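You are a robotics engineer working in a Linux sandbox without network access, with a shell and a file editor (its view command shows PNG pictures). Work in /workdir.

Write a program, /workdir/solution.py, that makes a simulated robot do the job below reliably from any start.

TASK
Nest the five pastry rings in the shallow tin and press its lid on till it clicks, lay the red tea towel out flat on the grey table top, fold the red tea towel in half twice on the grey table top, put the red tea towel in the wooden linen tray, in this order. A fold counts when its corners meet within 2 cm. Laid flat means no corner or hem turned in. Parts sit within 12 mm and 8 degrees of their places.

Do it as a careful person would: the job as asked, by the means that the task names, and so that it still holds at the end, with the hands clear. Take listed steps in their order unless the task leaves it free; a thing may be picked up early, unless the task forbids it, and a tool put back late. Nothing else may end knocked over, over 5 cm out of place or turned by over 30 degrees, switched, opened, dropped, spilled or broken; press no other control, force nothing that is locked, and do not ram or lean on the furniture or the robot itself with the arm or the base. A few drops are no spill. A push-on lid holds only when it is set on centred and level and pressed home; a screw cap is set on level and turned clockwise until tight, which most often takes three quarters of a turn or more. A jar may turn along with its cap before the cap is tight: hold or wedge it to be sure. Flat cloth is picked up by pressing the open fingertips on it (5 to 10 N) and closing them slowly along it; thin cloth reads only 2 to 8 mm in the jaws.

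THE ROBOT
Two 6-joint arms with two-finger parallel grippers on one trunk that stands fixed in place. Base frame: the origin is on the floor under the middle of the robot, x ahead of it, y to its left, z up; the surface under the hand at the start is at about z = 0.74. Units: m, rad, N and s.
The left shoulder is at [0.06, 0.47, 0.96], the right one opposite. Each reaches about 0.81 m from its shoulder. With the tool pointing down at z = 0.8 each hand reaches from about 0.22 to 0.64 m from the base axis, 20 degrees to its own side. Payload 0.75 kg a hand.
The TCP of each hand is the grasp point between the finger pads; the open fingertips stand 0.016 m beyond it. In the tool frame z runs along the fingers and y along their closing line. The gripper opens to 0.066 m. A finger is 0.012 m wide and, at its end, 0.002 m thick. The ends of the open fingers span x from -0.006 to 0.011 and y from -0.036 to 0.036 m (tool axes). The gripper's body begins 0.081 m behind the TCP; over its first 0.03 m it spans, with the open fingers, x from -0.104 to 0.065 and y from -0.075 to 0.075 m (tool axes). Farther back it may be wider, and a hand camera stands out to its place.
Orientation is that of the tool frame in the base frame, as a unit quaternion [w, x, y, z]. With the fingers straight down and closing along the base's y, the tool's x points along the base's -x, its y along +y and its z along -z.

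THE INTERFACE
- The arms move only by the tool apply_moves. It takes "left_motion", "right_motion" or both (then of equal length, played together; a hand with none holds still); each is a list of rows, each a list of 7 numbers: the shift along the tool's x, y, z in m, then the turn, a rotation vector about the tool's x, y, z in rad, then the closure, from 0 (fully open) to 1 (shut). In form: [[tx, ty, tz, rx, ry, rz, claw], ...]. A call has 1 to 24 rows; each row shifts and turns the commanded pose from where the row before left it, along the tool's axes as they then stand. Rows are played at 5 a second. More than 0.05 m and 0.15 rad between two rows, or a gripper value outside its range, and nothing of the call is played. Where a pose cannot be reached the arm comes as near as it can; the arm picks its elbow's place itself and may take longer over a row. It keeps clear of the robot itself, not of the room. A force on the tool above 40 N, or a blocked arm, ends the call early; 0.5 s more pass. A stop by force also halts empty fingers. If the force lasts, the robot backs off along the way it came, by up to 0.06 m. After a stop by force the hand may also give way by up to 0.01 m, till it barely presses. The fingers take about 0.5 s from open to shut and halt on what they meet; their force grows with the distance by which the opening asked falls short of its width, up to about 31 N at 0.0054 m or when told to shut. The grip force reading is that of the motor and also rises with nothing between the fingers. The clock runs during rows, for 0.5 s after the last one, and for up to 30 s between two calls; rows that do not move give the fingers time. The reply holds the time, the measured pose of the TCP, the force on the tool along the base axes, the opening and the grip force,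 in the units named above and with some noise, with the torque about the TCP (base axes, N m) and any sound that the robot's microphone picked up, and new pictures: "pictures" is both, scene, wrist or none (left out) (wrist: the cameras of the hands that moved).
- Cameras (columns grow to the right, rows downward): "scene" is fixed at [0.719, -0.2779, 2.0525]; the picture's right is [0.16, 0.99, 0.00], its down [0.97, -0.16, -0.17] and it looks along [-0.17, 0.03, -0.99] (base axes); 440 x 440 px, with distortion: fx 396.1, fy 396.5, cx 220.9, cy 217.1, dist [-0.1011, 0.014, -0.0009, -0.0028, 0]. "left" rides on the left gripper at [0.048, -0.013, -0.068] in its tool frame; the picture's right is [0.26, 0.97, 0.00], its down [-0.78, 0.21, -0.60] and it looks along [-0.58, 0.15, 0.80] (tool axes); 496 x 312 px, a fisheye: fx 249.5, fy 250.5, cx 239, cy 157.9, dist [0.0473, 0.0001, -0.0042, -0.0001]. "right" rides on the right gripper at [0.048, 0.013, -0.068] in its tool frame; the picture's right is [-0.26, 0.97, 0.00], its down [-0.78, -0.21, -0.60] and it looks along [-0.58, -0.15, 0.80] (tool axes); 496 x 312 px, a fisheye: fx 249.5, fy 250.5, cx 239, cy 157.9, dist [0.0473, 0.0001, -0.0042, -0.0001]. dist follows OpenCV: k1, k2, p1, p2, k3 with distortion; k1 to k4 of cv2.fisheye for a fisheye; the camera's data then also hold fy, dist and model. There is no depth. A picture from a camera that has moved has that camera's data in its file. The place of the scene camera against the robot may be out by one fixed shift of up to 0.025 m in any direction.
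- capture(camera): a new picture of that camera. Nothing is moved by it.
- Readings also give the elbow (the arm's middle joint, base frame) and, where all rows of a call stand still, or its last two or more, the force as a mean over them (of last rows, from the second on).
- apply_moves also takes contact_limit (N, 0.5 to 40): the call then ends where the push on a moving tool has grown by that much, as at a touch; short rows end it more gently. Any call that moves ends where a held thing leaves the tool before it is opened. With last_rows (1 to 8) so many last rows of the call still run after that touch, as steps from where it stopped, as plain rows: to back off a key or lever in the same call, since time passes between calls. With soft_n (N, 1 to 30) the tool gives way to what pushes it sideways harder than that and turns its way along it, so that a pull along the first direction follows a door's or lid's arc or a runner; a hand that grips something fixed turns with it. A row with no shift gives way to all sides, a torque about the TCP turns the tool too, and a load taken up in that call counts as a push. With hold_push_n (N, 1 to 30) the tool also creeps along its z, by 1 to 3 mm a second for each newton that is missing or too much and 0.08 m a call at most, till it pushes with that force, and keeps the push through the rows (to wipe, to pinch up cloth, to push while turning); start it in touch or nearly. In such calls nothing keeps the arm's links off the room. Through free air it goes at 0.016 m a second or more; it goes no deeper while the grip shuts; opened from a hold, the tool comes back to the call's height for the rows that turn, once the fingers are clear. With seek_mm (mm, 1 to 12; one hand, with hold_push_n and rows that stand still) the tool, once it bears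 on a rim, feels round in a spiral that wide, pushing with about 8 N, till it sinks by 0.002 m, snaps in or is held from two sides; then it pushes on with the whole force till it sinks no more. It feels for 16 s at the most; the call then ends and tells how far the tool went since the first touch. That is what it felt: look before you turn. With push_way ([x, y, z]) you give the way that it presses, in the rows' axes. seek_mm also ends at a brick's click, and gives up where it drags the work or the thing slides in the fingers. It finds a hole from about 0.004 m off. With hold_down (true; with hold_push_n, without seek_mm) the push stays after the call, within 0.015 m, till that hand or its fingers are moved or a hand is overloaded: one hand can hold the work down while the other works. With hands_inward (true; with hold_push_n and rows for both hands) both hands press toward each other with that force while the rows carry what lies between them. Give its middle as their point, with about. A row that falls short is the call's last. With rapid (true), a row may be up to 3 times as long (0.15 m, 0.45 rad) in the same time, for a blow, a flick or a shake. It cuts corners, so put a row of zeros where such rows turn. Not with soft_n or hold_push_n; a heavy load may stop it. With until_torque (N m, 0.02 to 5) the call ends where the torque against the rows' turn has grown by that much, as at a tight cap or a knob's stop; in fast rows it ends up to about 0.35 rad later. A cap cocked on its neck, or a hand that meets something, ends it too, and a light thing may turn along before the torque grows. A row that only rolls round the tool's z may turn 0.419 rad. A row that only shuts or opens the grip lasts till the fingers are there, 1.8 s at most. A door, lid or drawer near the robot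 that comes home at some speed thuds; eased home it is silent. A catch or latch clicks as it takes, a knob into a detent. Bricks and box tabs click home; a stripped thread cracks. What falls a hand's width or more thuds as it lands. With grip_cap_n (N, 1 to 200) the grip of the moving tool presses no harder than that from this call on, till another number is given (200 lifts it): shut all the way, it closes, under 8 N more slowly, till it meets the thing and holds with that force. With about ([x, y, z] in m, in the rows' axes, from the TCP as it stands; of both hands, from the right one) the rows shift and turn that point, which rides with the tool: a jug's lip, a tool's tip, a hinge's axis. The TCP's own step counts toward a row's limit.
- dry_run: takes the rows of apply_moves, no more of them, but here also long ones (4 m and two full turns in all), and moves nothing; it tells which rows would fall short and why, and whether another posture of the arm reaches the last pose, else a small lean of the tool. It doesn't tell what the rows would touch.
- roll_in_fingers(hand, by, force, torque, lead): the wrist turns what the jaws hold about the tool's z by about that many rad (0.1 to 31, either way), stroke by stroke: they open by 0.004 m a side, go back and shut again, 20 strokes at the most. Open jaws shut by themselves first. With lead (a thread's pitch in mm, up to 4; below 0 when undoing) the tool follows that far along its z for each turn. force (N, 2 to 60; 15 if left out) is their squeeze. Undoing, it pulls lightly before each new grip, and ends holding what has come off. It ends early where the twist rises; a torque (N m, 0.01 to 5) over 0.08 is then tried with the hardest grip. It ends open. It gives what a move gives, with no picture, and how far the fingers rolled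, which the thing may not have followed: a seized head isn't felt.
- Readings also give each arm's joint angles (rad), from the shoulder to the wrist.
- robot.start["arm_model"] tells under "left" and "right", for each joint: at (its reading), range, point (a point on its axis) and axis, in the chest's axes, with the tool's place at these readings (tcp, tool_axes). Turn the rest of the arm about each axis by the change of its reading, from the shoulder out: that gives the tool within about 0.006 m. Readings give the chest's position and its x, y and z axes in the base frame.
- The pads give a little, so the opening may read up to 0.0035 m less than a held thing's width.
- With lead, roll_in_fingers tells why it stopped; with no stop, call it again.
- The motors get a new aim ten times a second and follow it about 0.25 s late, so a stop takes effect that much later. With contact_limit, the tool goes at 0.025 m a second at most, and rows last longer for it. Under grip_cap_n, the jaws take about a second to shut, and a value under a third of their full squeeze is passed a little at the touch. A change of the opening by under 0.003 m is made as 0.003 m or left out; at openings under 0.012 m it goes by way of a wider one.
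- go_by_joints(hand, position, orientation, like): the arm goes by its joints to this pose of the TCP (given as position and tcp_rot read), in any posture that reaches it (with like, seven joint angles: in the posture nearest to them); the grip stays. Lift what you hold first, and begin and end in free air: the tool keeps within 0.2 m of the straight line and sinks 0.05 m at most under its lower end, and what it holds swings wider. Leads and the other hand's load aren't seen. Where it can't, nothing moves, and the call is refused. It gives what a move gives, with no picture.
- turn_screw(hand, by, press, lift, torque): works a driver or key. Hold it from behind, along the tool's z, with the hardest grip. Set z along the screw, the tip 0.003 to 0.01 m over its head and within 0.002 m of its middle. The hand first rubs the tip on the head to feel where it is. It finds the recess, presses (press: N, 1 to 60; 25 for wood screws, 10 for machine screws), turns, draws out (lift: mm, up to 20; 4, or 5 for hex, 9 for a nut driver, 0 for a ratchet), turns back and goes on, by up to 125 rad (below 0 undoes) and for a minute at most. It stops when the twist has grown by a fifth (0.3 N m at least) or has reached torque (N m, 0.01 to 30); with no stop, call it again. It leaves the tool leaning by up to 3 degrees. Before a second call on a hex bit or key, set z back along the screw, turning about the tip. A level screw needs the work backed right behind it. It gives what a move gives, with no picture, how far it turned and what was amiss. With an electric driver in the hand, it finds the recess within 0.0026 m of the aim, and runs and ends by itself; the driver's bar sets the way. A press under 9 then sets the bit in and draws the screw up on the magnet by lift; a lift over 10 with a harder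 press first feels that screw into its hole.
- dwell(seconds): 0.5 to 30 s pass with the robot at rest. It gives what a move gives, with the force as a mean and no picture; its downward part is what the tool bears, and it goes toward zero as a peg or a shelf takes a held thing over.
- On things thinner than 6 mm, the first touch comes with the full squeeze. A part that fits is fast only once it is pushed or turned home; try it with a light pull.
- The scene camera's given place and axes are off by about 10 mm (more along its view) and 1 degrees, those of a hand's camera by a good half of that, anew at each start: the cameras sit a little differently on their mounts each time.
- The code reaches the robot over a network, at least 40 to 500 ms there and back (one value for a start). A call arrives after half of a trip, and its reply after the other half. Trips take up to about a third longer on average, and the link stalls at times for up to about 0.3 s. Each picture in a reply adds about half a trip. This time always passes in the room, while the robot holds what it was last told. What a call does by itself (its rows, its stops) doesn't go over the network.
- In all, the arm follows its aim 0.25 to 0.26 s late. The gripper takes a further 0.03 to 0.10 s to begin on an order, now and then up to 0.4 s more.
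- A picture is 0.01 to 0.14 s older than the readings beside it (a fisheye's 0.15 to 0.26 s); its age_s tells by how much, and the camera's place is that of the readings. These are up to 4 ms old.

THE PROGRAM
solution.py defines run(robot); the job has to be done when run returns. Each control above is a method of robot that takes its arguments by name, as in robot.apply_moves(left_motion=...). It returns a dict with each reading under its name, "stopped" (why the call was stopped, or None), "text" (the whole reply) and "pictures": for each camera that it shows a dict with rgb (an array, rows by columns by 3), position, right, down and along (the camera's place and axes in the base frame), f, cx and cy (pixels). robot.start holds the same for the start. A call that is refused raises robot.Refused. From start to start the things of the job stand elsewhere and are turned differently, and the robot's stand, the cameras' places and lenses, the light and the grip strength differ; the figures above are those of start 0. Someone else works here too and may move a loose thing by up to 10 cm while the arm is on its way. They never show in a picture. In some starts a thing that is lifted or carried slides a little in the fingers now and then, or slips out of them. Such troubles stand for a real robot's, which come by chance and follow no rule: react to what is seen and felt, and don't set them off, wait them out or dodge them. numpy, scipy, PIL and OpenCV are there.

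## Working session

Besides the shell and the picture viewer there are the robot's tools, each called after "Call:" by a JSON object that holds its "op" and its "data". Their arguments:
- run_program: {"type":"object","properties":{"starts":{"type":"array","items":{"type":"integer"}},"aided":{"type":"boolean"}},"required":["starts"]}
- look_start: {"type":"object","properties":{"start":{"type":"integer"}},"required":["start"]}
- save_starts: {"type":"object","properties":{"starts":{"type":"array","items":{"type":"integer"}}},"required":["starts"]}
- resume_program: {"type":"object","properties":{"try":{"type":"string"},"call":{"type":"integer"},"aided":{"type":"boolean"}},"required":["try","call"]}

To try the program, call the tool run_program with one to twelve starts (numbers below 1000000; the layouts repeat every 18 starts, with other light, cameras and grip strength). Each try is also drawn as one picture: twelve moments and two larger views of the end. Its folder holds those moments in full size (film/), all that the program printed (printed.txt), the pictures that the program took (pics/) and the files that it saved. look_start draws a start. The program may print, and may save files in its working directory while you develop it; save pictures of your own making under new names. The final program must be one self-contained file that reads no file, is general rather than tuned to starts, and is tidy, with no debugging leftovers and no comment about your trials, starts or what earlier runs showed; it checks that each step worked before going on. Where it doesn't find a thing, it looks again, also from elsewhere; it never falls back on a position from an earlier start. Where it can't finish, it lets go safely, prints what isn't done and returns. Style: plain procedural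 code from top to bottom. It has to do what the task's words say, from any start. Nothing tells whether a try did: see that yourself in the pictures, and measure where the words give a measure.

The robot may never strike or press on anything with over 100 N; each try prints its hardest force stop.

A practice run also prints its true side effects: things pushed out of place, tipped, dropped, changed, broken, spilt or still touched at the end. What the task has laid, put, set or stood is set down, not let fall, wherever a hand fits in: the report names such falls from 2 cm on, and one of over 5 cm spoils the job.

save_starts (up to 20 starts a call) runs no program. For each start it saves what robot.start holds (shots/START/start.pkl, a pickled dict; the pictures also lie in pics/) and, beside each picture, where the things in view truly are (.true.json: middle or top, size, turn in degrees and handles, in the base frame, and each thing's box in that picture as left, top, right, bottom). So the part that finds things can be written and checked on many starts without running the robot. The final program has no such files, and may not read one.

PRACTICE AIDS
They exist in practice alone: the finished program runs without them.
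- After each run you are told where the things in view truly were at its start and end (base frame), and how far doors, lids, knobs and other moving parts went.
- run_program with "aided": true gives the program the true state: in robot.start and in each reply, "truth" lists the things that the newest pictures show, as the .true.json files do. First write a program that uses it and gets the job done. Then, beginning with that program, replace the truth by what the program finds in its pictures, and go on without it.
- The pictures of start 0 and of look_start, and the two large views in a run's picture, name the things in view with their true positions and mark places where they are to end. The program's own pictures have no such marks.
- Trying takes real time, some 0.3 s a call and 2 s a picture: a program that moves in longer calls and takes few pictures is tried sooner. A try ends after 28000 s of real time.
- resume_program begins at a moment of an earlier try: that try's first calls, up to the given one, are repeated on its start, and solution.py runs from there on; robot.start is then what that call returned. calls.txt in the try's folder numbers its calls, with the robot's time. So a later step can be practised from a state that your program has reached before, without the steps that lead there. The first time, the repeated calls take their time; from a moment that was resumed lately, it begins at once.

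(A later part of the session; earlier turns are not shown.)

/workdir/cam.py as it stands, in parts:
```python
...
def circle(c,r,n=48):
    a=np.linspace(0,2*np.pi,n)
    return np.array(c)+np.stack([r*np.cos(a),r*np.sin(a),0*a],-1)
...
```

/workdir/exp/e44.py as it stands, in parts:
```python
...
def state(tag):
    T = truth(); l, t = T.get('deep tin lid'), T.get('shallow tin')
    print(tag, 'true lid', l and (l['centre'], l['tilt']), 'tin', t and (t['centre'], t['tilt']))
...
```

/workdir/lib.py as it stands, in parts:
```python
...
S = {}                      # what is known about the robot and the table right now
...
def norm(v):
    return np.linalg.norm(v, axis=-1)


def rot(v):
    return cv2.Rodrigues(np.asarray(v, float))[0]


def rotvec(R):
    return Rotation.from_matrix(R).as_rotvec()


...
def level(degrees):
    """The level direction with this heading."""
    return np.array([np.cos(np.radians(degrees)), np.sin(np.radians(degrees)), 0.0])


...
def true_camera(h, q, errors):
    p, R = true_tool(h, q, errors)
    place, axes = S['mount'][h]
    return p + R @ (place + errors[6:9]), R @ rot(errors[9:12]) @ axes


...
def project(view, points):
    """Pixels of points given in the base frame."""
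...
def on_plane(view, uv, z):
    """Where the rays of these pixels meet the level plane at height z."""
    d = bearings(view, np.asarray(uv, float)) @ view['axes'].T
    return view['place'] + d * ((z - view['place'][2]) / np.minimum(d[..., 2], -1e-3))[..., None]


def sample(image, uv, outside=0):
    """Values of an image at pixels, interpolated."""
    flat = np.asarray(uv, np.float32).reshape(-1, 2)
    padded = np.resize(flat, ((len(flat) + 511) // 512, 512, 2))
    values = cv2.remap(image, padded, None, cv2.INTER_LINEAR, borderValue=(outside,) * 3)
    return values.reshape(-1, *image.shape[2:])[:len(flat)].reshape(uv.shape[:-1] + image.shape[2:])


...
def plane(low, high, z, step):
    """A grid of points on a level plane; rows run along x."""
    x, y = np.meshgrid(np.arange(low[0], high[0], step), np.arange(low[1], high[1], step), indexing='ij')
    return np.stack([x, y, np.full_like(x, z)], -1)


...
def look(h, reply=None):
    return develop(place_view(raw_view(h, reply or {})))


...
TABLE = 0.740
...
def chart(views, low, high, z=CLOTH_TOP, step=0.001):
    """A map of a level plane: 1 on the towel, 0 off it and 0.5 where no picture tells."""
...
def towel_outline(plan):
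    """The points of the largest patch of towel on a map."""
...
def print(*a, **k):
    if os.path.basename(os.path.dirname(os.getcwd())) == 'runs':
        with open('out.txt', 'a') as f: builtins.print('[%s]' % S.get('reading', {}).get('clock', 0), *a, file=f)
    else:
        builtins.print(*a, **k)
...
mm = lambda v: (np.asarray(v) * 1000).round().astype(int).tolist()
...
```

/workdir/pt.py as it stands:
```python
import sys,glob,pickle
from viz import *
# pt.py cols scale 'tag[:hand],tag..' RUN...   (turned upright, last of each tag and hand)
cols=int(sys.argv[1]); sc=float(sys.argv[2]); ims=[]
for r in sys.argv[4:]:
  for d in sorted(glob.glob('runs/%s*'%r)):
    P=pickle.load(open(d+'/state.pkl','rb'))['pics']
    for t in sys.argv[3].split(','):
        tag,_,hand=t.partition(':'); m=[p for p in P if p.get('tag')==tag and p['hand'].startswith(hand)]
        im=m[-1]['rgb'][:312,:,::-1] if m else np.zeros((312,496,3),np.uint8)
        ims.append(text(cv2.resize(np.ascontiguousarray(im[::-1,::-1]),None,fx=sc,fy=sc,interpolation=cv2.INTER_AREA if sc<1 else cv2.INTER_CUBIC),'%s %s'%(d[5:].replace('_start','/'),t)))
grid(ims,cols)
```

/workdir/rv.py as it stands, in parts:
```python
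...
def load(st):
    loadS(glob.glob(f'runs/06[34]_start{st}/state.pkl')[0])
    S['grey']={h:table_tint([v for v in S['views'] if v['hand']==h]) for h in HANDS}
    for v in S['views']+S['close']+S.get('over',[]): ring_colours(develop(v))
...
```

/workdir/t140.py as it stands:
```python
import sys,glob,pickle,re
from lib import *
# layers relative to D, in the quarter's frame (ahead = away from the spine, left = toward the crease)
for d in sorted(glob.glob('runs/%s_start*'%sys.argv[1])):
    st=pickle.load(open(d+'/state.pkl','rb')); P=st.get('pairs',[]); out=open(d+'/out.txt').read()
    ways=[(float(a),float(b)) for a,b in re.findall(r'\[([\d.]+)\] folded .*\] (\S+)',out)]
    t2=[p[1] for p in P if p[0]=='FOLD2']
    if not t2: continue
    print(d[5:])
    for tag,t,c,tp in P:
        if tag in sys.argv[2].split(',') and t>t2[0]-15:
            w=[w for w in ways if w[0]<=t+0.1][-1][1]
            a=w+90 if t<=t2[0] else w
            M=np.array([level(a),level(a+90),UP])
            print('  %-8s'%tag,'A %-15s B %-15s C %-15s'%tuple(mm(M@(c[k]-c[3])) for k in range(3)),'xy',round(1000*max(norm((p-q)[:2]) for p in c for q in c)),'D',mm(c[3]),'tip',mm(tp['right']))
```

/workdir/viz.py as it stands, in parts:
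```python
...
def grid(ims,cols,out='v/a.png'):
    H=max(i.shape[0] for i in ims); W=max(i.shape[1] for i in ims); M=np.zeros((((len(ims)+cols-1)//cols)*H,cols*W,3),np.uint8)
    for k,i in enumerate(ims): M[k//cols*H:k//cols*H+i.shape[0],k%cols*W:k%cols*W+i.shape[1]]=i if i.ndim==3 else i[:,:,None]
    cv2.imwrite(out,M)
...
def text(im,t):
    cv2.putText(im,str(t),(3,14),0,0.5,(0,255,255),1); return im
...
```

```bash
cd /workdir && cat > t147.py <<'E'
import pickle,sys
from lib import *
from viz import *
d='runs/125_start52'
st=pickle.load(open(d+'/state.pkl','rb')); log=pickle.load(open(d+'/log.pkl','rb')); S.update(st); S['reading']={}
V=[]
for l in log:
    S['reading'].update(l['r']); t=S['reading'].get('clock',0)
    if 141<t<165 and 'right' in (l['r'].get('pictures') or {}):
        v=look('right',l['r']); v['t']=t; V.append(v)
        print(t,l['control'],S['reading']['right_joint angles'],v['q'].round(3),v['place'].round(3))
        for T in l['r'].get('truth',[]):
            if T['name']=='red tea towel':
                c=np.array(T['own_corners']); P=np.concatenate([np.linspace(a,b,50) for a,b in zip(c,np.roll(c,-1,0))]); uv=project(v,P)
                ok=(uv[:,0]>0)&(uv[:,0]<496)&(uv[:,1]>0)&(uv[:,1]<312)
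                print('   towel',T.get('box'),T.get('boxes'),np.r_[uv[ok].min(0),uv[ok].max(0)].round())
            elif 'box' in T: print('   ',T['name'],T['box'],project(v,np.array(T['centre'])).round(), [round((T['box'][0]+T['box'][2])/2),round((T['box'][1]+T['box'][3])/2)])
E
python3 t147.py
```

```text
146.3 apply_moves [0.915, 0.836, 0.0, 0.667, 0.291, 1.995, 0.792] [0.914 0.833 0.673 0.291 1.991 0.792] [ 0.3   -0.025  1.032]
   towel None None [ 59.  30. 313. 312.]
149.3 apply_moves [0.724, 0.803, 0.0, 0.813, -0.059, 1.41, 0.183] [ 0.724  0.801  0.817 -0.06   1.407  0.185] [ 0.449 -0.097  0.97 ]
   towel None None [  1.   7. 354. 186.]
151.9 apply_moves [0.428, 1.03, 0.0, 0.319, 0.014, 1.941, 0.243] [0.428 1.017 0.347 0.013 1.926 0.243] [ 0.525 -0.221  0.998]
   towel None None [140.   1. 455. 193.]
154.7 apply_moves [0.611, 0.428, 0.0, 1.401, 0.232, 1.735, 0.571] [0.611 0.426 1.406 0.231 1.731 0.572] [ 0.342 -0.185  1.028]
   towel None None [141.   1. 441. 311.]
158.8 apply_moves [0.548, 0.295, 0.0, 2.005, 0.215, 1.274, 0.396] [0.547 0.293 2.008 0.214 1.272 0.397] [ 0.274 -0.262  0.925]
   towel None None [180.   8. 495. 312.]
```

```bash
cd /workdir && cat > t148.py <<'E'
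import pickle,sys
from lib import *
from viz import *
d='runs/125_start52'
st=pickle.load(open(d+'/state.pkl','rb')); log=pickle.load(open(d+'/log.pkl','rb')); S.update(st); S['reading']={}
V=[];ims=[]
for l in log:
    S['reading'].update(l['r']); t=S['reading'].get('clock',0)
    if 141<t<156 and 'right' in (l['r'].get('pictures') or {}):
        v=look('right',l['r']); v['t']=t; V.append(v)
        c=[np.array(T['own_corners']) for T in l['r']['truth'] if T['name']=='red tea towel'][0]
        print(t,c.round(3).tolist())
        im=np.ascontiguousarray(v['rgb'][:,:,::-1])
        P=np.concatenate([np.linspace(a,b,50) for a,b in zip(c,np.roll(c,-1,0))])
        for q in project(v,P): cv2.circle(im,tuple(int(x) for x in q),1,(255,255,0),-1)
        ims.append(cv2.resize(im,None,fx=1.4,fy=1.4))
grid(ims,2)
E
python3 t148.py
```

```text
146.3 [[0.222, 0.028, 0.741], [0.239, -0.32, 0.741], [0.726, -0.323, 0.745], [0.733, 0.026, 0.741]]
149.3 [[0.222, 0.028, 0.741], [0.239, -0.32, 0.741], [0.726, -0.323, 0.745], [0.733, 0.026, 0.741]]
151.9 [[0.222, 0.028, 0.741], [0.239, -0.32, 0.741], [0.726, -0.323, 0.745], [0.733, 0.026, 0.741]]
154.7 [[0.222, 0.028, 0.741], [0.239, -0.32, 0.741], [0.726, -0.323, 0.745], [0.733, 0.026, 0.741]]
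```

View /workdir/v/a.png

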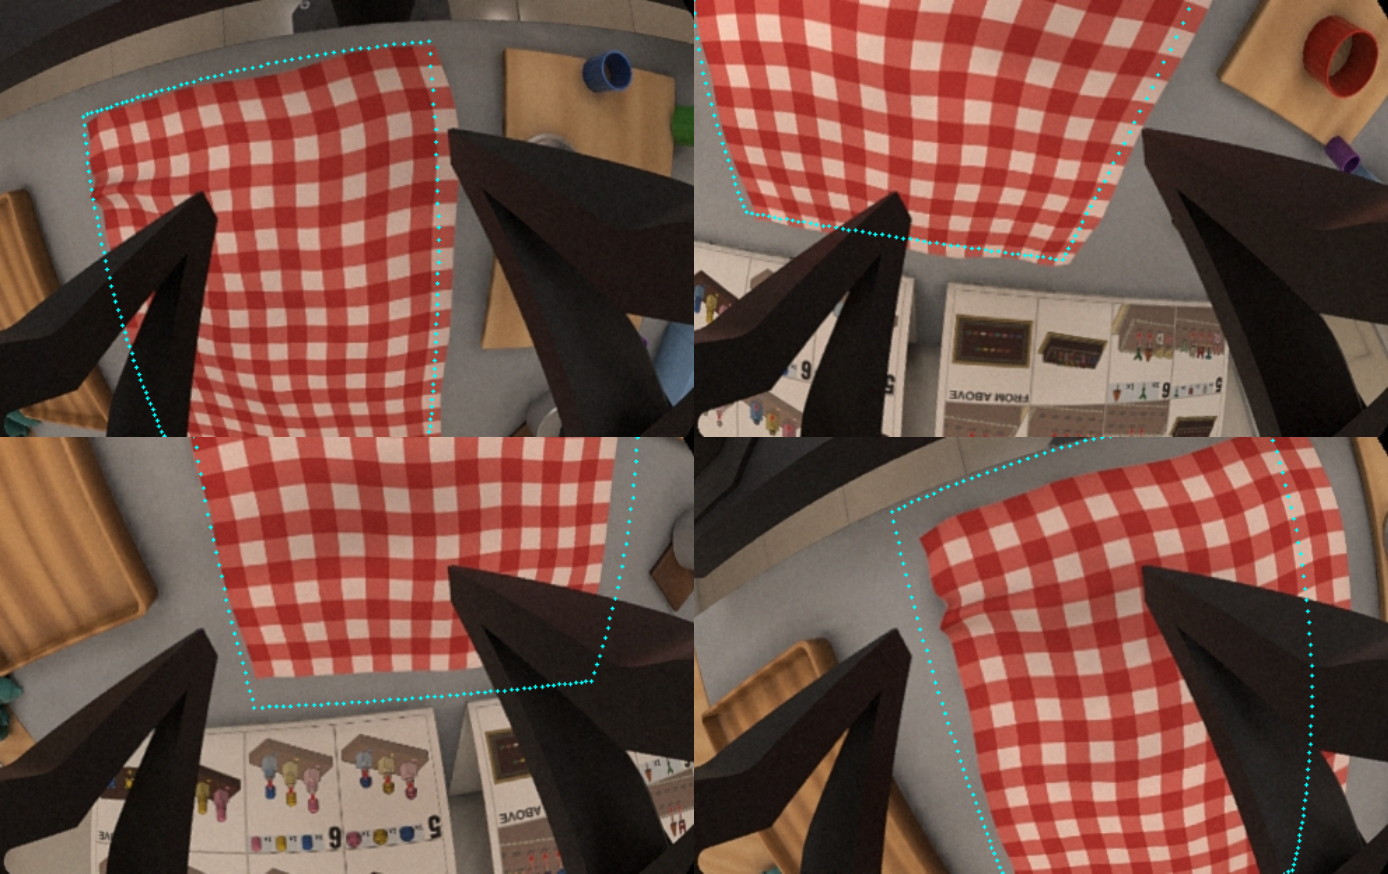

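```bash
cd /workdir && python3 - <<'E'
import pickle,glob
from lib import *
for d in ('125_start52','125_start48','125_start45'):
  log=pickle.load(open('runs/%s/log.pkl'%d,'rb'))
  n=0
  for a,b in zip(log,log[1:]):
    if 'right' in (a['r'].get('pictures') or {}) and b['control']=='capture' and n<3:
        n+=1
        print(d,a['r']['clock'],a['r']['right_joint angles'],a['r']['right_position'],'cmd',a['cmd']['right'][0],'|',{k:v for k,v in b['r'].items() if k not in('pictures','truth')})
log=pickle.load(open('runs/125_start52/log.pkl','rb'))
for l in log:
    r=l['r']
    if 143<r.get('clock',0)<160: print(r['clock'],l['control'],r.get('right_position'),l['cmd']['right'][0],r.get('right_elbow'),r.get('right_contact_force'),r.get('right_mean force'),[k for k in r if k not in ('pictures','truth') and not k.startswith(('left','right'))])
E
sed -n 1,400p runs/125_start52/calls.txt | awk 'NR>50 && NR<64' | cut -c1-250
```

```text
125_start52 77.7 [0.586, 0.255, 0.0, 2.07, 0.248, 1.248, 0.405] [0.2615, -0.2805, 0.8527] cmd [ 0.2609 -0.2815  0.8526] | {'stopped': None, 'taken': ''}
125_start52 154.7 [0.611, 0.428, 0.0, 1.401, 0.232, 1.735, 0.571] [0.3521, -0.2105, 0.9541] cmd [ 0.3519 -0.207   0.9643] | {'stopped': None, 'taken': ''}
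125_start52 158.8 [0.548, 0.295, 0.0, 2.005, 0.215, 1.274, 0.396] [0.2842, -0.2858, 0.852] cmd [ 0.284  -0.2891  0.8556] | {'stopped': None, 'taken': ''}
125_start48 77.8 [0.574, 0.243, 0.0, 2.072, 0.274, 1.227, 0.525] [0.2651, -0.2765, 0.8551] cmd [ 0.2646 -0.2759  0.8532] | {'stopped': None, 'taken': ''}
125_start48 151.5 [0.604, 0.412, 0.0, 1.393, 0.264, 1.709, 0.684] [0.3565, -0.2033, 0.9619] cmd [ 0.354  -0.2015  0.9672] | {'stopped': None, 'taken': ''}
125_start48 155.5 [0.539, 0.23, 0.0, 2.087, 0.258, 1.215, 0.503] [0.2709, -0.288, 0.8543] cmd [ 0.2696 -0.2918  0.8562] | {'stopped': None, 'taken': ''}
125_start45 75.0 [0.552, 0.211, 0.0, 2.126, 0.194, 1.194, 0.433] [0.2659, -0.3017, 0.8504] cmd [ 0.2655 -0.299   0.8499] | {'stopped': None, 'taken': ''}
125_start45 145.1 [0.59, 0.374, 0.0, 1.463, 0.188, 1.669, 0.579] [0.3589, -0.2251, 0.9559] cmd [ 0.3548 -0.2215  0.9624] | {'stopped': None, 'taken': ''}
125_start45 149.0 [0.522, 0.216, 0.0, 2.103, 0.175, 1.206, 0.408] [0.2777, -0.3075, 0.8531] cmd [ 0.274  -0.3089  0.8529] | {'stopped': None, 'taken': ''}
146.3 apply_moves [0.3187, -0.0487, 0.9577] [ 0.3145 -0.0472  0.9581] [0.22, -0.2621, 1.117] [-11.3, -13.6, -2.8] [-9.53, -13.4, -2.9] ['stopped', 'clock', 'chest position', 'chest axes']
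149.3 apply_moves [0.5024, -0.095, 0.9143] [ 0.5043 -0.0985  0.9283] [0.253, -0.2999, 1.126] [7.7, 7.1, -1.1] [9.76, 9.53, -0.57] ['stopped', 'clock', 'chest position', 'chest axes']
151.9 apply_moves [0.5603, -0.2392, 0.9317] [ 0.5589 -0.2438  0.9437] [0.322, -0.3509, 1.063] [10.7, 5.0, -1.6] [6.75, 2.96, -1.15] ['stopped', 'clock', 'chest position', 'chest axes']
154.7 apply_moves [0.3521, -0.2105, 0.9541] [ 0.3519 -0.207   0.9643] [0.206, -0.368, 1.208] [1.1, 0.6, -3.9] [3.53, 1.17, -2.96] ['stopped', 'clock', 'chest position', 'chest axes']
158.8 apply_moves [0.2842, -0.2858, 0.852] [ 0.284  -0.2891  0.8556] [0.183, -0.3951, 1.23] [5.5, 3.9, -2.8] [6.05, 4.4, -2.69] ['stopped', 'clock', 'chest position', 'chest axes']
51 111.0 s apply_moves
52 112.3 s apply_moves
53 114.9 s apply_moves
54 119.6 s apply_moves
55 121.5 s apply_moves
56 122.7 s apply_moves
57 124.2 s apply_moves
58 125.1 s apply_moves
59 126.8 s apply_moves
60 129.3 s apply_moves
61 130.8 s apply_moves
62 132.3 s apply_moves
63 133.8 s apply_moves
```

```bash
cd /workdir && cat > t149.py <<'E'
import pickle,sys
from lib import *
from viz import *
d='runs/125_start52'
st=pickle.load(open(d+'/state.pkl','rb')); log=pickle.load(open(d+'/log.pkl','rb')); S.update(st); S['reading']={}
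V=[]
for l in log:
    S['reading'].update(l['r']); t=S['reading'].get('clock',0)
    if 141<t<160 and 'right' in (l['r'].get('pictures') or {}):
        v=look('right',l['r']); v['t']=t; V.append(v)
G=plane((0.2,-0.36),(0.76,0.06),0.743,0.003)
def red(v,G): 
    uv=project(v,G); return np.clip(sample(v['tint'][...,0]+0.6*v['tint'][...,1],uv),-0.1,0.9),(sample(v['free'],uv)>0.99)&(norm(G-v['place'])<0.42)
ref=np.zeros(G.shape[:2]);w=np.zeros(G.shape[:2])
for v in (V[0],V[1],V[4]):
    r,ok=red(v,G); ww=ok/norm(G-v['place'])**6; ref+=r*ww; w+=ww
okr=w>0; ref=(ref/(w+1e-9)).astype(np.float32)
for k in (2,3):
    v=V[k]; best=[]
    rng=np.random.default_rng(0)
    def res(x,s):
        u=dict(v,place=v['place']+x[:3],axes=rot(x[3:])@v['axes']); r,ok=red(u,G); m=(ok&okr).astype(np.float32)
        return (cv2.GaussianBlur((r-ref)*m,(0,0),s)/np.sqrt(m.mean()))[::2,::2].ravel()
    for trial in range(14):
        x=np.r_[np.zeros(3),rng.normal(0,0.05,3)]*(trial>0)
        for s in (10,5,1): x=least_squares(res,x+1e-3,args=(s,),diff_step=None,x_scale=[.01]*3+[.03]*3,max_nfev=25,jac=lambda x,s:np.array([(res(x+e,s)-res(x-e,s))/(2*e.max()) for e in np.diag([.001]*3+[.003]*3)]).T).x
        best.append(((res(x,1)**2).mean(),x))
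    best.sort(key=lambda b:b[0])
    for b in best[:3]: print(k+1,'%.4f'%b[0],mm(b[1][:3]),np.degrees(b[1][3:]).round(1))
    print('  from previous',mm(V[k-1]['place']-v['place']),np.degrees(rotvec(V[k-1]['axes']@v['axes'].T)).round(1))
    x=best[0][1]; 
    q=least_squares(lambda q:np.r_[true_camera('right',q,S['errors']['right'])[0]-v['place']-x[:3],0.3*rotvec(true_camera('right',q,S['errors']['right'])[1]@(rot(x[3:])@v['axes']).T)],v['q']).x
    print('  dq',(q-v['q']).round(3),'prev',(V[k-1]['q']-v['q']).round(3))
E
time python3 t149.py
```

```text
3 0.0003 [3, 3, 18] [ 1.8 -3.9 -0. ]
3 0.0003 [3, 3, 18] [ 1.8 -3.9 -0. ]
3 0.0003 [3, 3, 18] [ 1.8 -3.9 -0. ]
  from previous [-76, 124, -28] [  4.8 -15.1  20.1]
  dq [ 0.002 -0.008 -0.06   0.001 -0.007  0.002] prev [ 0.296 -0.216  0.47  -0.073 -0.518 -0.059]
4 0.0009 [-10, -10, -14] [-1.7  3.   0.1]
4 0.0009 [-10, -10, -14] [-1.7  3.   0.1]
4 0.0009 [-10, -10, -14] [-1.7  3.   0.1]
  from previous [183, -37, -30] [  2.2 -19.6   9.7]
  dq [-0.006 -0.007  0.076  0.002 -0.007 -0.012] prev [-0.183  0.59  -1.059 -0.218  0.195 -0.328]
real	0m27.672s
user	0m54.269s
sys	0m0.096s
```

```bash
cd /workdir && grep -h -E "flat\?|flat near" runs/125_start36/out.txt runs/125_start51/out.txt runs/124_start38/out.txt runs/124_start46/out.txt | cut -c1-260; cat t102.py; cat > t150.py <<'E'
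import sys,glob,pickle
from lib import *
from viz import *
ims=[]
for d in sys.argv[1:]:
    st=pickle.load(open('runs/'+d+'/state.pkl','rb')); P=[p for p in st['pics'] if p['tag'] in ('flatten','fold 1') and p['hand']=='right']
    log=pickle.load(open('runs/'+d+'/log.pkl','rb'))
    T=[(l['r'].get('clock'),[np.array(t['own_corners']) for t in l['r'].get('truth',[]) if t['name']=='red tea towel']) for l in log]
    for v in P[2:7]:
        c=[t[1][0] for t in T if t[0] and t[1] and abs(t[0]-v['clock'])<0.01]
        o=c[0][1]; size=0.08; step=size*2/330; mid=o+0.04*level(45)
        G=plane(mid-size,mid+size-1e-9,0.745,step)[:330,:330]; im=np.ascontiguousarray(sample(v['rgb'],project(v,G))[::-1,::-1,::-1])
        q=on_plane(v,project(v,o),0.745); px=tuple(int(x) for x in (329-((q[:2]-G[0,0,:2])/step))[::-1]); cv2.circle(im,px,3,(255,255,0),-1)
        ims.append(text(im,'%s %d z%d'%(d,v['clock'],1000*o[2])))
    while len(ims)%5: ims.append(np.zeros((330,330,3),np.uint8))
grid(ims,5)
E
python3 t150.py 125_start36 125_start51 124_start38
```

```text
[139.4] flat near 0.215 towel [[0.218, -0.045, 0.743], [0.214, -0.348, 0.741], [0.691, -0.387, 0.745], [0.691, -0.037, 0.744]] open 0.99 top 0.756
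[139.4] flat? [[0.209, -0.032], [0.215, -0.388], [0.696, -0.389], [0.699, -0.037]] sides [0.356 0.481 0.351 0.49 ] filled [1. 1. 1. 1.] area 1.00 scores [0.78 0.81 0.92 0.96]
[245.9] flat near 0.215 towel [[0.198, -0.057, 0.741], [0.248, -0.376, 0.741], [0.691, -0.417, 0.743], [0.707, -0.066, 0.741]] open 0.98 top 0.776
[245.9] flat? [[0.2, -0.058], [0.24, -0.402], [0.699, -0.421], [0.713, -0.065]] sides [0.346 0.459 0.356 0.513] filled [1. 1. 1. 1.] area 0.99 scores [0.93 0.73 0.89 0.96]
[334.3] flat near 0.215 towel [[0.194, -0.061, 0.741], [0.252, -0.379, 0.741], [0.694, -0.412, 0.743], [0.703, -0.062, 0.741]] open 0.97 top 0.778
[334.3] flat? [[0.198, -0.06], [0.234, -0.393], [0.699, -0.417], [0.709, -0.062]] sides [0.334 0.466 0.355 0.511] filled [1. 1. 1. 1.] area 0.98 scores [0.9  0.68 0.92 0.94]
[429.8] flat near 0.215 towel [[0.207, -0.043, 0.741], [0.226, -0.345, 0.742], [0.649, -0.464, 0.743], [0.703, -0.117, 0.741]] open 0.95 top 0.766
[429.8] flat? [[0.207, -0.044], [0.229, -0.398], [0.65, -0.468], [0.71, -0.117]] sides [0.355 0.427 0.355 0.509] filled [1.   0.76 1.   1.  ] area 0.95 scores [0.91 0.66 0.7  0.94]
[515.1] flat near 0.215 towel [[0.205, -0.023, 0.741], [0.184, -0.32, 0.742], [0.559, -0.47, 0.776], [0.679, -0.171, 0.741]] open 0.91 top 0.778
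[515.1] flat? [[0.201, -0.02], [0.191, -0.374], [0.566, -0.496], [0.684, -0.173]] sides [0.354 0.394 0.344 0.507] filled [1. 1. 1. 1.] area 0.91 scores [0.67 0.71 0.8  0.95]
[138.7] flat near 0.243 towel [[0.247, 0.039, 0.741], [0.263, -0.292, 0.741], [0.752, -0.32, 0.742], [0.76, 0.031, 0.741]] open 1.0 top 0.755
[138.7] flat? [[0.247, 0.036], [0.284, -0.321], [0.75, -0.327], [0.763, 0.022]] sides [0.36  0.466 0.349 0.516] filled [1. 1. 1. 1.] area 1.01 scores [0.88 0.74 0.92 0.94]
[210.8] flat near 0.243 towel [[0.232, 0.011, 0.741], [0.281, -0.302, 0.741], [0.727, -0.359, 0.743], [0.688, -0.022, 0.741]] open 0.94 top 0.77
[210.8] flat? [[0.233, 0.01], [0.238, -0.304], [0.724, -0.365], [0.693, -0.027]] sides [0.314 0.49  0.339 0.462] filled [1. 1. 1. 1.] area 0.95 scores [0.93 0.72 0.91 0.93]
[288.9] flat near 0.243 towel [[0.228, 0.013, 0.741], [0.28, -0.305, 0.744], [0.734, -0.331, 0.742], [0.736, 0.021, 0.741]] open 0.97 top 0.772
[288.9] flat? [[0.228, 0.012], [0.245, -0.301], [0.731, -0.339], [0.741, 0.014]] sides [0.313 0.488 0.353 0.513] filled [1. 1. 1. 1.] area 0.98 scores [0.91 0.84 0.94 0.93]
[374.9] flat near 0.243 towel [[0.223, -0.001, 0.741], [0.271, -0.327, 0.741], [0.75, -0.313, 0.742], [0.731, 0.039, 0.741]] open 0.99 top 0.757
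[374.9] flat? [[0.222, -0.004], [0.256, -0.328], [0.747, -0.321], [0.737, 0.031]] sides [0.326 0.491 0.352 0.516] filled [1.   0.73 1.   1.  ] area 1.00 scores [0.92 0.76 0.94 0.91]
[138.6] flat near 0.215 towel [[0.222, -0.017, 0.741], [0.213, -0.349, 0.741], [0.688, -0.361, 0.746], [0.701, -0.016, 0.741]] open 0.98 top 0.761
[138.6] flat? [[0.217, 0.008], [0.217, -0.345], [0.699, -0.358], [0.711, -0.009]] sides [0.353 0.482 0.349 0.494] filled [1. 1. 1. 1.] area 1.00 scores [0.75 0.91 0.94 0.89]
[232.8] flat near 0.215 towel [[0.21, 0.003, 0.741], [0.202, -0.336, 0.741], [0.697, -0.33, 0.743], [0.686, 0.02, 0.742]] open 0.97 top 0.763
[232.8] flat? [[0.212, 0.014], [0.206, -0.334], [0.706, -0.327], [0.696, 0.025]] sides [0.347 0.501 0.352 0.485] filled [1. 1. 1. 1.] area 0.98 scores [0.86 0.86 0.94 0.94]
[318.7] flat near 0.215 towel [[0.192, -0.009, 0.741], [0.213, -0.352, 0.741], [0.693, -0.359, 0.746], [0.7, -0.008, 0.742]] open 0.98 top 0.76
[318.7] flat? [[0.198, -0.004], [0.216, -0.349], [0.704, -0.356], [0.711, -0.001]] sides [0.346 0.488 0.355 0.513] filled [1. 1. 1. 1.] area 1.00 scores [0.81 0.91 0.94 0.96]
[140.6] flat near 0.247 towel [[0.263, 0.017, 0.749], [0.279, -0.298, 0.741], [0.759, -0.359, 0.741], [0.775, -0.02, 0.749]] open 1.0 top 0.756
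[140.6] flat? [[0.262, 0.018], [0.284, -0.344], [0.76, -0.359], [0.786, -0.018]] sides [0.363 0.476 0.342 0.525] filled [1. 1. 1. 1.] area 1.02 scores [0.92 0.72 0.94 0.93]
[210.1] flat near 0.247 towel [[0.248, 0.032, 0.749], [0.249, -0.312, 0.741], [0.737, -0.352, 0.741], [0.76, -0.001, 0.741]] open 1.0 top 0.754
[210.1] flat? [[0.248, 0.032], [0.249, -0.313], [0.738, -0.354], [0.764, -0.002]] sides [0.345 0.491 0.352 0.518] filled [1. 1. 1. 1.] area 1.01 scores [0.91 0.84 0.92 0.94]
import sys,glob,pickle
from viz import *
ims=[]
for r in sys.argv[1:]:
  for d in sorted(glob.glob('runs/%s*'%r)):
    st=pickle.load(open(d+'/state.pkl','rb'))
    big=[c for c in st['charts'] if c.shape[0]>300]
    seen=set()
    for c in big:
        key=c[20:].sum()//200000
        t=tuple(c[:16,:28].ravel()[::7])
        if t in seen: ims[-1]=c; continue
        seen.add(t); ims.append(c)
grid(ims,6)
```

View /workdir/v/a.png

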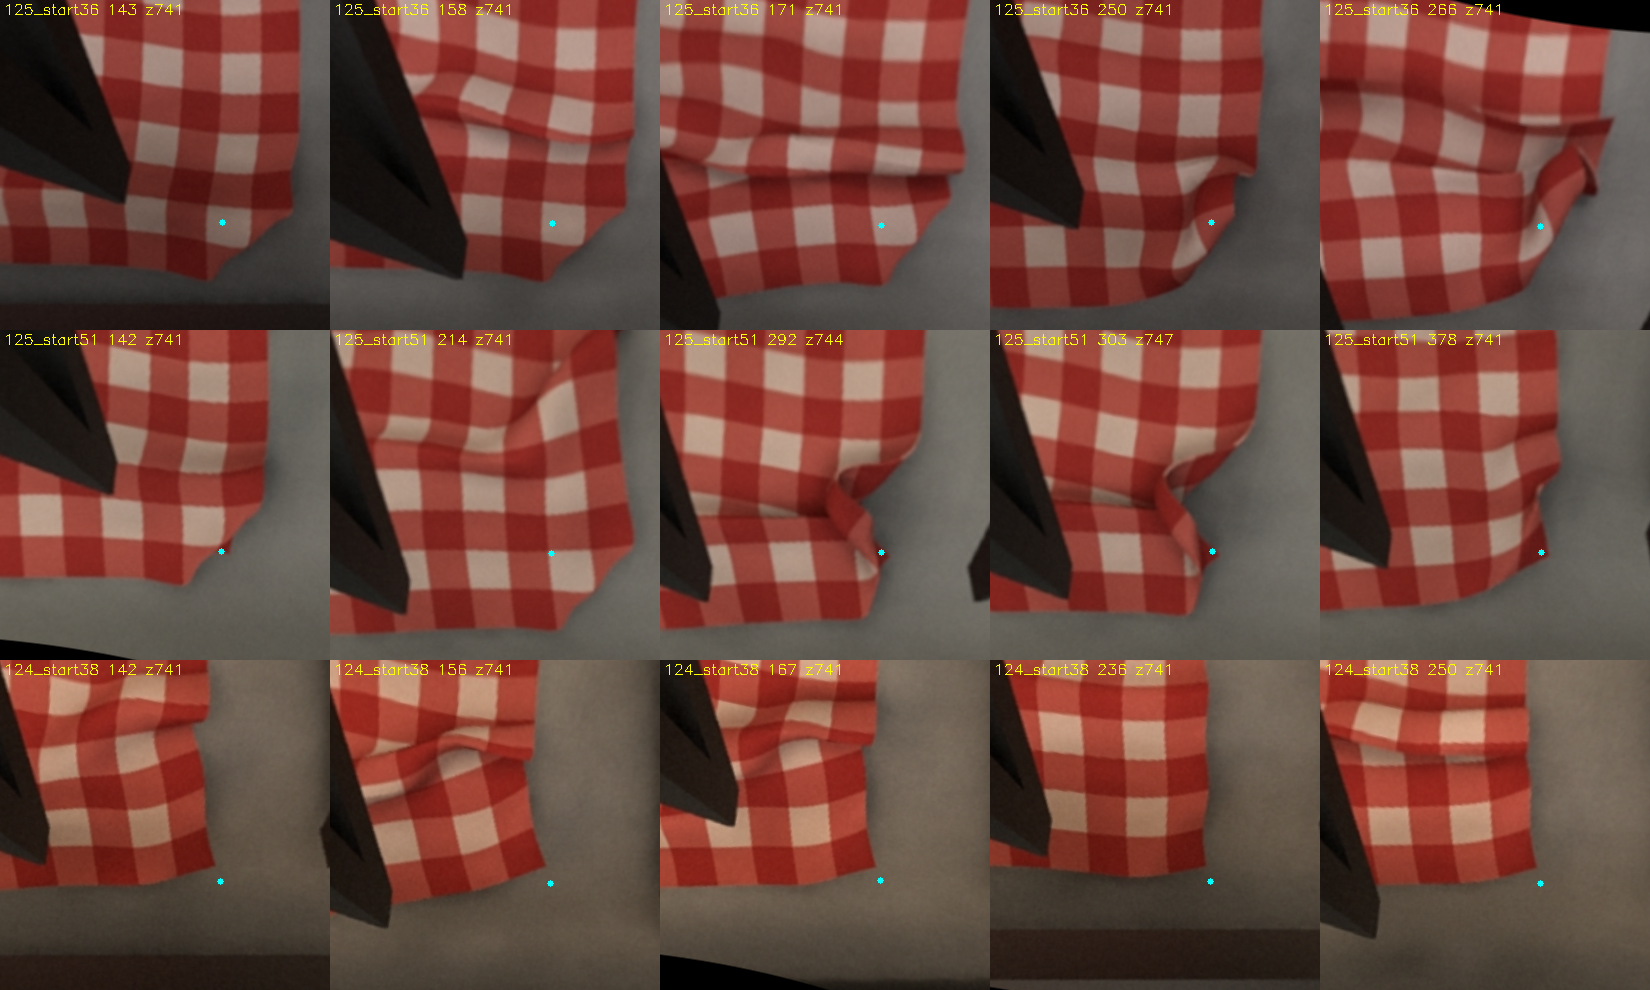

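```bash
cd /workdir && python3 t140.py 125 'FOLD2,spun,gripped,laid,TRAY' | cut -c1-130 | grep -v -A0 xxxx | awk '/start(41|45|47|48|46)/{p=1} /start(38|39|43|44)/{p=0} p'; python3 pt.py 3 1.1 'folded:r,tray:r' 125_start41 125_start45 125_start47
```

```text
125_start41
  FOLD2    A [3, 6, 6]       B [1, 3, 13]      C [4, 13, 10]     xy 13 D [484, -191, 741] tip [502, -181, 808]
  spun     A [3, 6, 6]       B [3, 2, 12]      C [1, 6, 12]      xy 6 D [522, 73, 741] tip [329, -55, 967]
  gripped  A [4, 5, 6]       B [3, 3, 12]      C [1, 6, 11]      xy 6 D [524, 71, 741] tip [437, -89, 764]
  laid     A [-1, 4, 6]      B [1, 5, 14]      C [-12, 4, 9]     xy 14 D [552, -259, 747] tip [452, -431, 761]
  TRAY     A [-1, 4, 6]      B [1, 4, 14]      C [-12, 4, 9]     xy 13 D [552, -259, 747] tip [449, -431, 842]
125_start45
  FOLD2    A [6, 5, 4]       B [10, -3, 9]     C [6, 15, 10]     xy 18 D [496, -250, 741] tip [513, -237, 807]
  spun     A [6, 4, 5]       B [10, -3, 9]     C [5, 11, 11]     xy 15 D [530, -12, 741] tip [345, -115, 975]
  gripped  A [8, 4, 4]       B [11, -3, 8]     C [6, 9, 12]      xy 13 D [538, -12, 741] tip [424, -139, 765]
  laid     A [6, 4, 4]       B [8, -1, 7]      C [-9, 8, 10]     xy 19 D [522, -411, 747] tip [424, -575, 761]
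  TRAY     A [6, 4, 4]       B [8, -1, 7]      C [-9, 8, 10]     xy 19 D [522, -411, 747] tip [426, -570, 839]
125_start46
  FOLD2    A [10, 12, 0]     B [-1, 3, 9]      C [3, 15, 6]      xy 16 D [497, -248, 741] tip [514, -237, 807]
  spun     A [10, 12, 0]     B [-2, 3, 9]      C [1, 13, 6]      xy 16 D [562, -52, 741] tip [351, -119, 973]
  gripped  A [10, 11, 0]     B [-1, 2, 8]      C [1, 11, 7]      xy 15 D [558, -47, 741] tip [418, -147, 767]
  laid     A [-4, 13, 2]     B [-15, -8, 7]    C [-19, 0, 5]     xy 23 D [560, -350, 747] tip [440, -490, 757]
  TRAY     A [-4, 13, 2]     B [-15, -8, 7]    C [-19, 0, 5]     xy 23 D [561, -350, 747] tip [435, -488, 830]
125_start47
  FOLD2    A [4, 2, 2]       B [0, -8, 2]      C [4, 15, 6]      xy 24 D [494, -227, 741] tip [516, -221, 806]
  spun     A [4, 2, 1]       B [2, -8, 2]      C [5, 11, 6]      xy 19 D [535, -6, 741] tip [350, -103, 972]
  gripped  A [6, 2, 2]       B [3, -7, 3]      C [1, 10, 6]      xy 17 D [538, -13, 741] tip [423, -130, 765]
  laid     A [-3, 2, 4]      B [-11, -11, 2]   C [-14, 0, 5]     xy 16 D [531, -381, 747] tip [451, -539, 763]
  TRAY     A [-4, 3, 4]      B [-12, -11, 2]   C [-16, -1, 6]    xy 16 D [532, -379, 747] tip [450, -539, 840]
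125_start48
  FOLD2    A [6, 5, 3]       B [12, -1, 7]     C [7, 28, 8]      xy 30 D [508, -235, 741] tip [524, -215, 807]
  spun     A [5, 5, 2]       B [12, 0, 6]      C [4, 19, 9]      xy 21 D [546, 3, 741] tip [351, -96, 973]
  gripped  A [7, 5, 2]       B [13, -1, 6]     C [6, 17, 10]     xy 19 D [551, -1, 741] tip [426, -120, 765]
  laid     A [8, 5, 1]       B [14, -1, 5]     C [-4, 9, 10]     xy 21 D [541, -388, 747] tip [432, -533, 759]
  TRAY     A [8, 5, 1]       B [14, -1, 4]     C [-4, 8, 10]     xy 20 D [541, -388, 747] tip [430, -529, 835]
```

View /workdir/v/a.png

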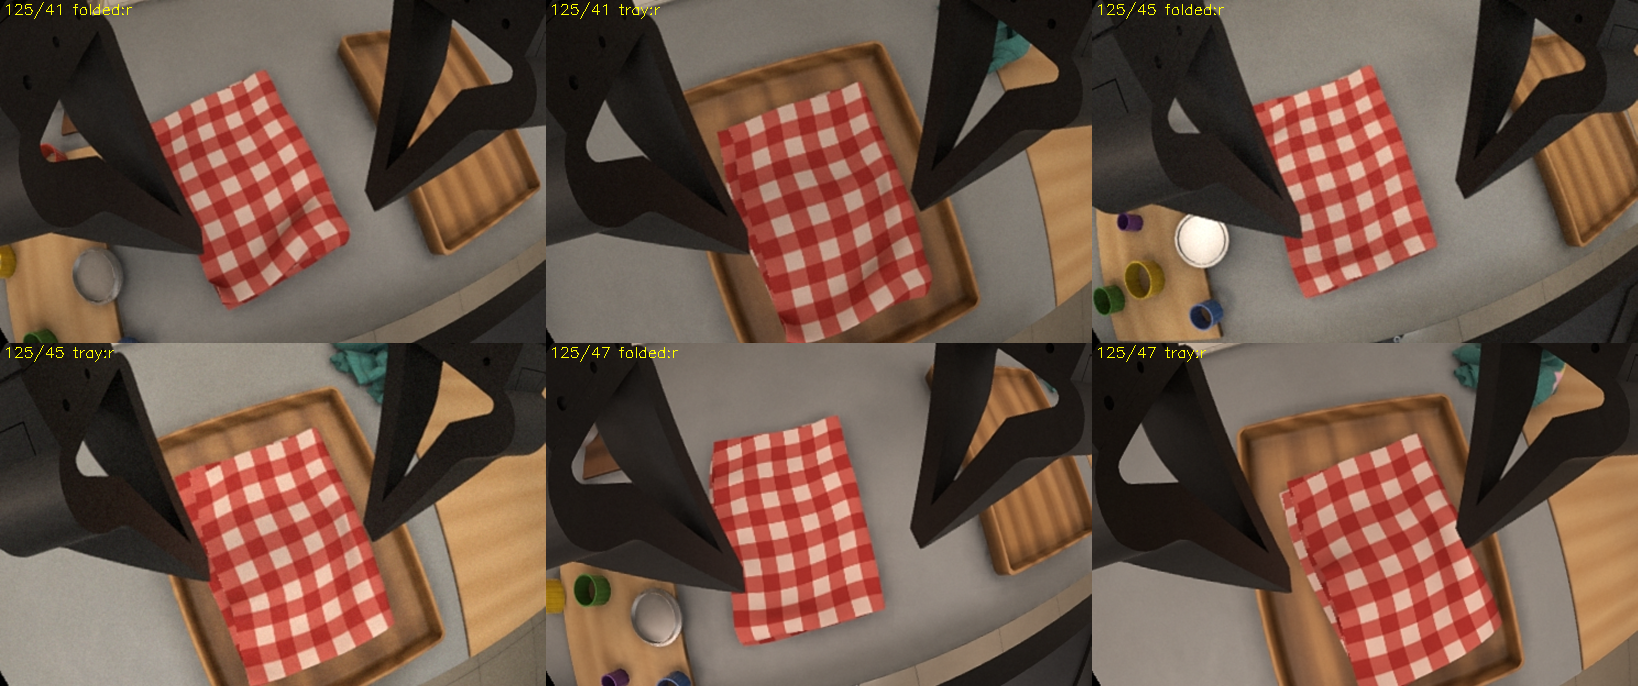

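```bash
cd /workdir && cp -r src src_ctx20 && cat > t151.py <<'E'
import pickle,sys,glob,re
from lib import *
def bluntness(outline, way, step):
    depths = [outline @ level(way + turn) for turn in (-20, -10, 0, 10, 20)]
    return max(np.sum(d < d.min() + 0.012) for d in depths) * step ** 2
for d in sorted(sum([glob.glob('runs/%s_start*'%r) for r in sys.argv[1:]],[])):
    st=pickle.load(open(d+'/state.pkl','rb')); log=pickle.load(open(d+'/log.pkl','rb')); S.update(st); S['reading']={}
    T=[float(t) for t in re.findall(r'\[([\d.]+)\] flat\?',open(d+'/out.txt').read())]
    V=[]
    for l in log:
        S['reading'].update(l['r']); t=S['reading'].get('clock',0)
        if 'right' in (l['r'].get('pictures') or {}) and any(-13<t-x<0.01 for x in T):
            V.append(look('right',l['r']))
            if any(abs(t-x)<0.01 for x in T):
                y=S['lane']; plan=chart(V[-4:],(0.16,y-0.3),(0.84,y+0.26),step=0.002); o=towel_outline(plan)
                c=[np.array(T_['own_corners']) for T_ in l['r']['truth'] if T_['name']=='red tea towel'][0]
                ext=[round(1000*(c[k]@level(w)-(o@level(w)).min())) for k,w in enumerate((-45,45,135,-135))]
                print(d[5:],t,[round(1e6*bluntness(o,w,0.002)) for w in (-45,45,135,-135)],'true tip inside by',ext,'z',mm(c[:,2]-TABLE),'sides',mm(norm(c-np.roll(c,-1,0))))
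E
python3 t151.py 124 125
```

```text
124_start36 138.2 [436, 356, 260, 308] true tip inside by [-7, -5, 2, 3] z [1, 1, 7, 5] sides [345, 504, 350, 511]
124_start37 138.9 [508, 272, 352, 348] true tip inside by [-6, -1, -1, -6] z [1, 1, 1, 1] sides [348, 505, 351, 511]
124_start38 138.6 [644, 472, 312, 392] true tip inside by [15, -10, 4, 6] z [1, 1, 6, 1] sides [332, 475, 345, 479]
124_start38 232.8 [476, 372, 272, 356] true tip inside by [2, -8, 2, 7] z [1, 1, 3, 2] sides [339, 495, 350, 476]
124_start38 318.7 [520, 404, 248, 320] true tip inside by [-5, -8, 3, 8] z [1, 1, 6, 2] sides [344, 480, 351, 508]
124_start40 145.4 [424, 412, 308, 308] true tip inside by [-2, -4, -10, -8] z [1, 10, 6, 4] sides [339, 494, 350, 509]
124_start41 144.7 [524, 240, 348, 340] true tip inside by [-8, -4, 1, -5] z [1, 1, 1, 1] sides [344, 511, 351, 510]
124_start43 141.7 [420, 284, 444, 324] true tip inside by [-1, -8, -2, -4] z [1, 3, 1, 3] sides [346, 504, 350, 509]
124_start44 154.8 [392, 444, 236, 360] true tip inside by [-6, 1, 6, 0] z [1, 10, 6, 1] sides [341, 490, 349, 508]
124_start45 147.6 [480, 404, 340, 348] true tip inside by [-1, -6, -7, -2] z [1, 1, 3, 1] sides [339, 505, 350, 511]
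124_start46 140.6 [368, 700, 408, 400] true tip inside by [-4, 23, -3, 6] z [9, 1, 1, 9] sides [316, 484, 339, 513]
124_start46 210.1 [304, 540, 452, 368] true tip inside by [-3, -2, -2, -2] z [9, 1, 1, 1] sides [344, 490, 352, 513]
124_start47 144.9 [372, 412, 268, 364] true tip inside by [-8, -1, 4, -3] z [1, 11, 8, 1] sides [341, 497, 348, 515]
124_start48 151.8 [512, 468, 352, 320] true tip inside by [0, -1, -10, -2] z [1, 10, 1, 3] sides [337, 501, 350, 508]
124_start51 136.0 [536, 488, 340, 332] true tip inside by [-6, 4, 1, -5] z [1, 10, 1, 2] sides [338, 489, 352, 512]
125_start36 139.4 [416, 664, 268, 272] true tip inside by [12, 23, 2, 3] z [3, 1, 5, 4] sides [303, 479, 350, 473]
125_start36 245.9 [476, 872, 236, 292] true tip inside by [-7, 20, 7, 0] z [1, 1, 3, 1] sides [323, 445, 351, 509]
125_start36 334.3 [536, 808, 216, 332] true tip inside by [-7, 15, 6, -1] z [1, 1, 3, 1] sides [323, 443, 350, 509]
125_start36 429.8 [464, 700, 412, 372] true tip inside by [-6, 26, 2, 1] z [1, 2, 3, 1] sides [303, 439, 351, 501]
125_start36 515.1 [484, 544, 1012, 1236] true tip inside by [-2, 27, 24, 0] z [1, 2, 36, 1] sides [298, 405, 324, 497]
125_start38 142.4 [508, 272, 372, 352] true tip inside by [-5, -9, 0, 8] z [1, 1, 1, 3] sides [342, 509, 350, 512]
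125_start39 163.3 [460, 392, 308, 452] true tip inside by [-4, -7, -1, 3] z [1, 1, 4, 1] sides [346, 500, 348, 475]
125_start39 262.4 [400, 324, 328, 380] true tip inside by [-4, -6, 1, -1] z [1, 1, 4, 1] sides [346, 504, 350, 510]
125_start41 141.3 [476, 444, 280, 320] true tip inside by [-8, 1, 1, -3] z [1, 9, 1, 3] sides [338, 499, 352, 510]
125_start43 149.5 [448, 248, 396, 344] true tip inside by [0, -8, -2, 16] z [8, 2, 1, 2] sides [341, 511, 352, 512]
125_start44 153.8 [536, 276, 248, 360] true tip inside by [-7, -3, 6, -1] z [1, 1, 4, 1] sides [344, 503, 349, 511]
125_start45 145.1 [476, 416, 280, 352] true tip inside by [-1, -6, -6, -3] z [1, 1, 6, 1] sides [342, 496, 350, 504]
125_start46 139.4 [544, 304, 248, 348] true tip inside by [-1, -1, 2, -2] z [13, 3, 7, 1] sides [343, 511, 351, 508]
125_start47 144.4 [512, 372, 292, 360] true tip inside by [-7, -6, 2, -2] z [1, 1, 4, 1] sides [342, 503, 349, 510]
125_start48 151.5 [564, 464, 364, 364] true tip inside by [-1, -5, -10, -3] z [1, 3, 1, 2] sides [340, 497, 351, 510]
125_start51 138.7 [396, 784, 392, 336] true tip inside by [-6, 1, 0, -8] z [1, 1, 2, 1] sides [331, 490, 351, 513]
125_start51 210.8 [412, 692, 396, 1072] true tip inside by [-5, 29, -1, -4] z [1, 1, 3, 1] sides [317, 450, 339, 457]
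125_start51 288.9 [624, 416, 336, 312] true tip inside by [-5, 16, 1, -6] z [1, 4, 2, 1] sides [322, 455, 352, 508]
125_start51 374.9 [716, 600, 308, 344] true tip inside by [-6, 1, 1, -7] z [1, 1, 2, 1] sides [330, 479, 353, 510]
125_start52 154.7 [500, 436, 288, 344] true tip inside by [-1, -39, -32, 6] z [1, 1, 5, 1] sides [348, 487, 349, 511]
125_start52 244.4 [516, 364, 288, 324] true tip inside by [-2, -39, -40, 5] z [1, 2, 4, 1] sides [350, 492, 349, 509]
125_start52 334.4 [540, 392, 312, 324] true tip inside by [-3, -51, -37, 5] z [1, 1, 3, 1] sides [345, 502, 350, 510]
125_start52 428.3 [536, 424, 284, 388] true tip inside by [-2, -30, -21, 4] z [1, 1, 3, 1] sides [339, 498, 348, 510]
125_start52 517.6 [548, 428, 344, 328] true tip inside by [-2, -47, -25, 6] z [1, 1, 3, 1] sides [343, 495, 349, 507]
```

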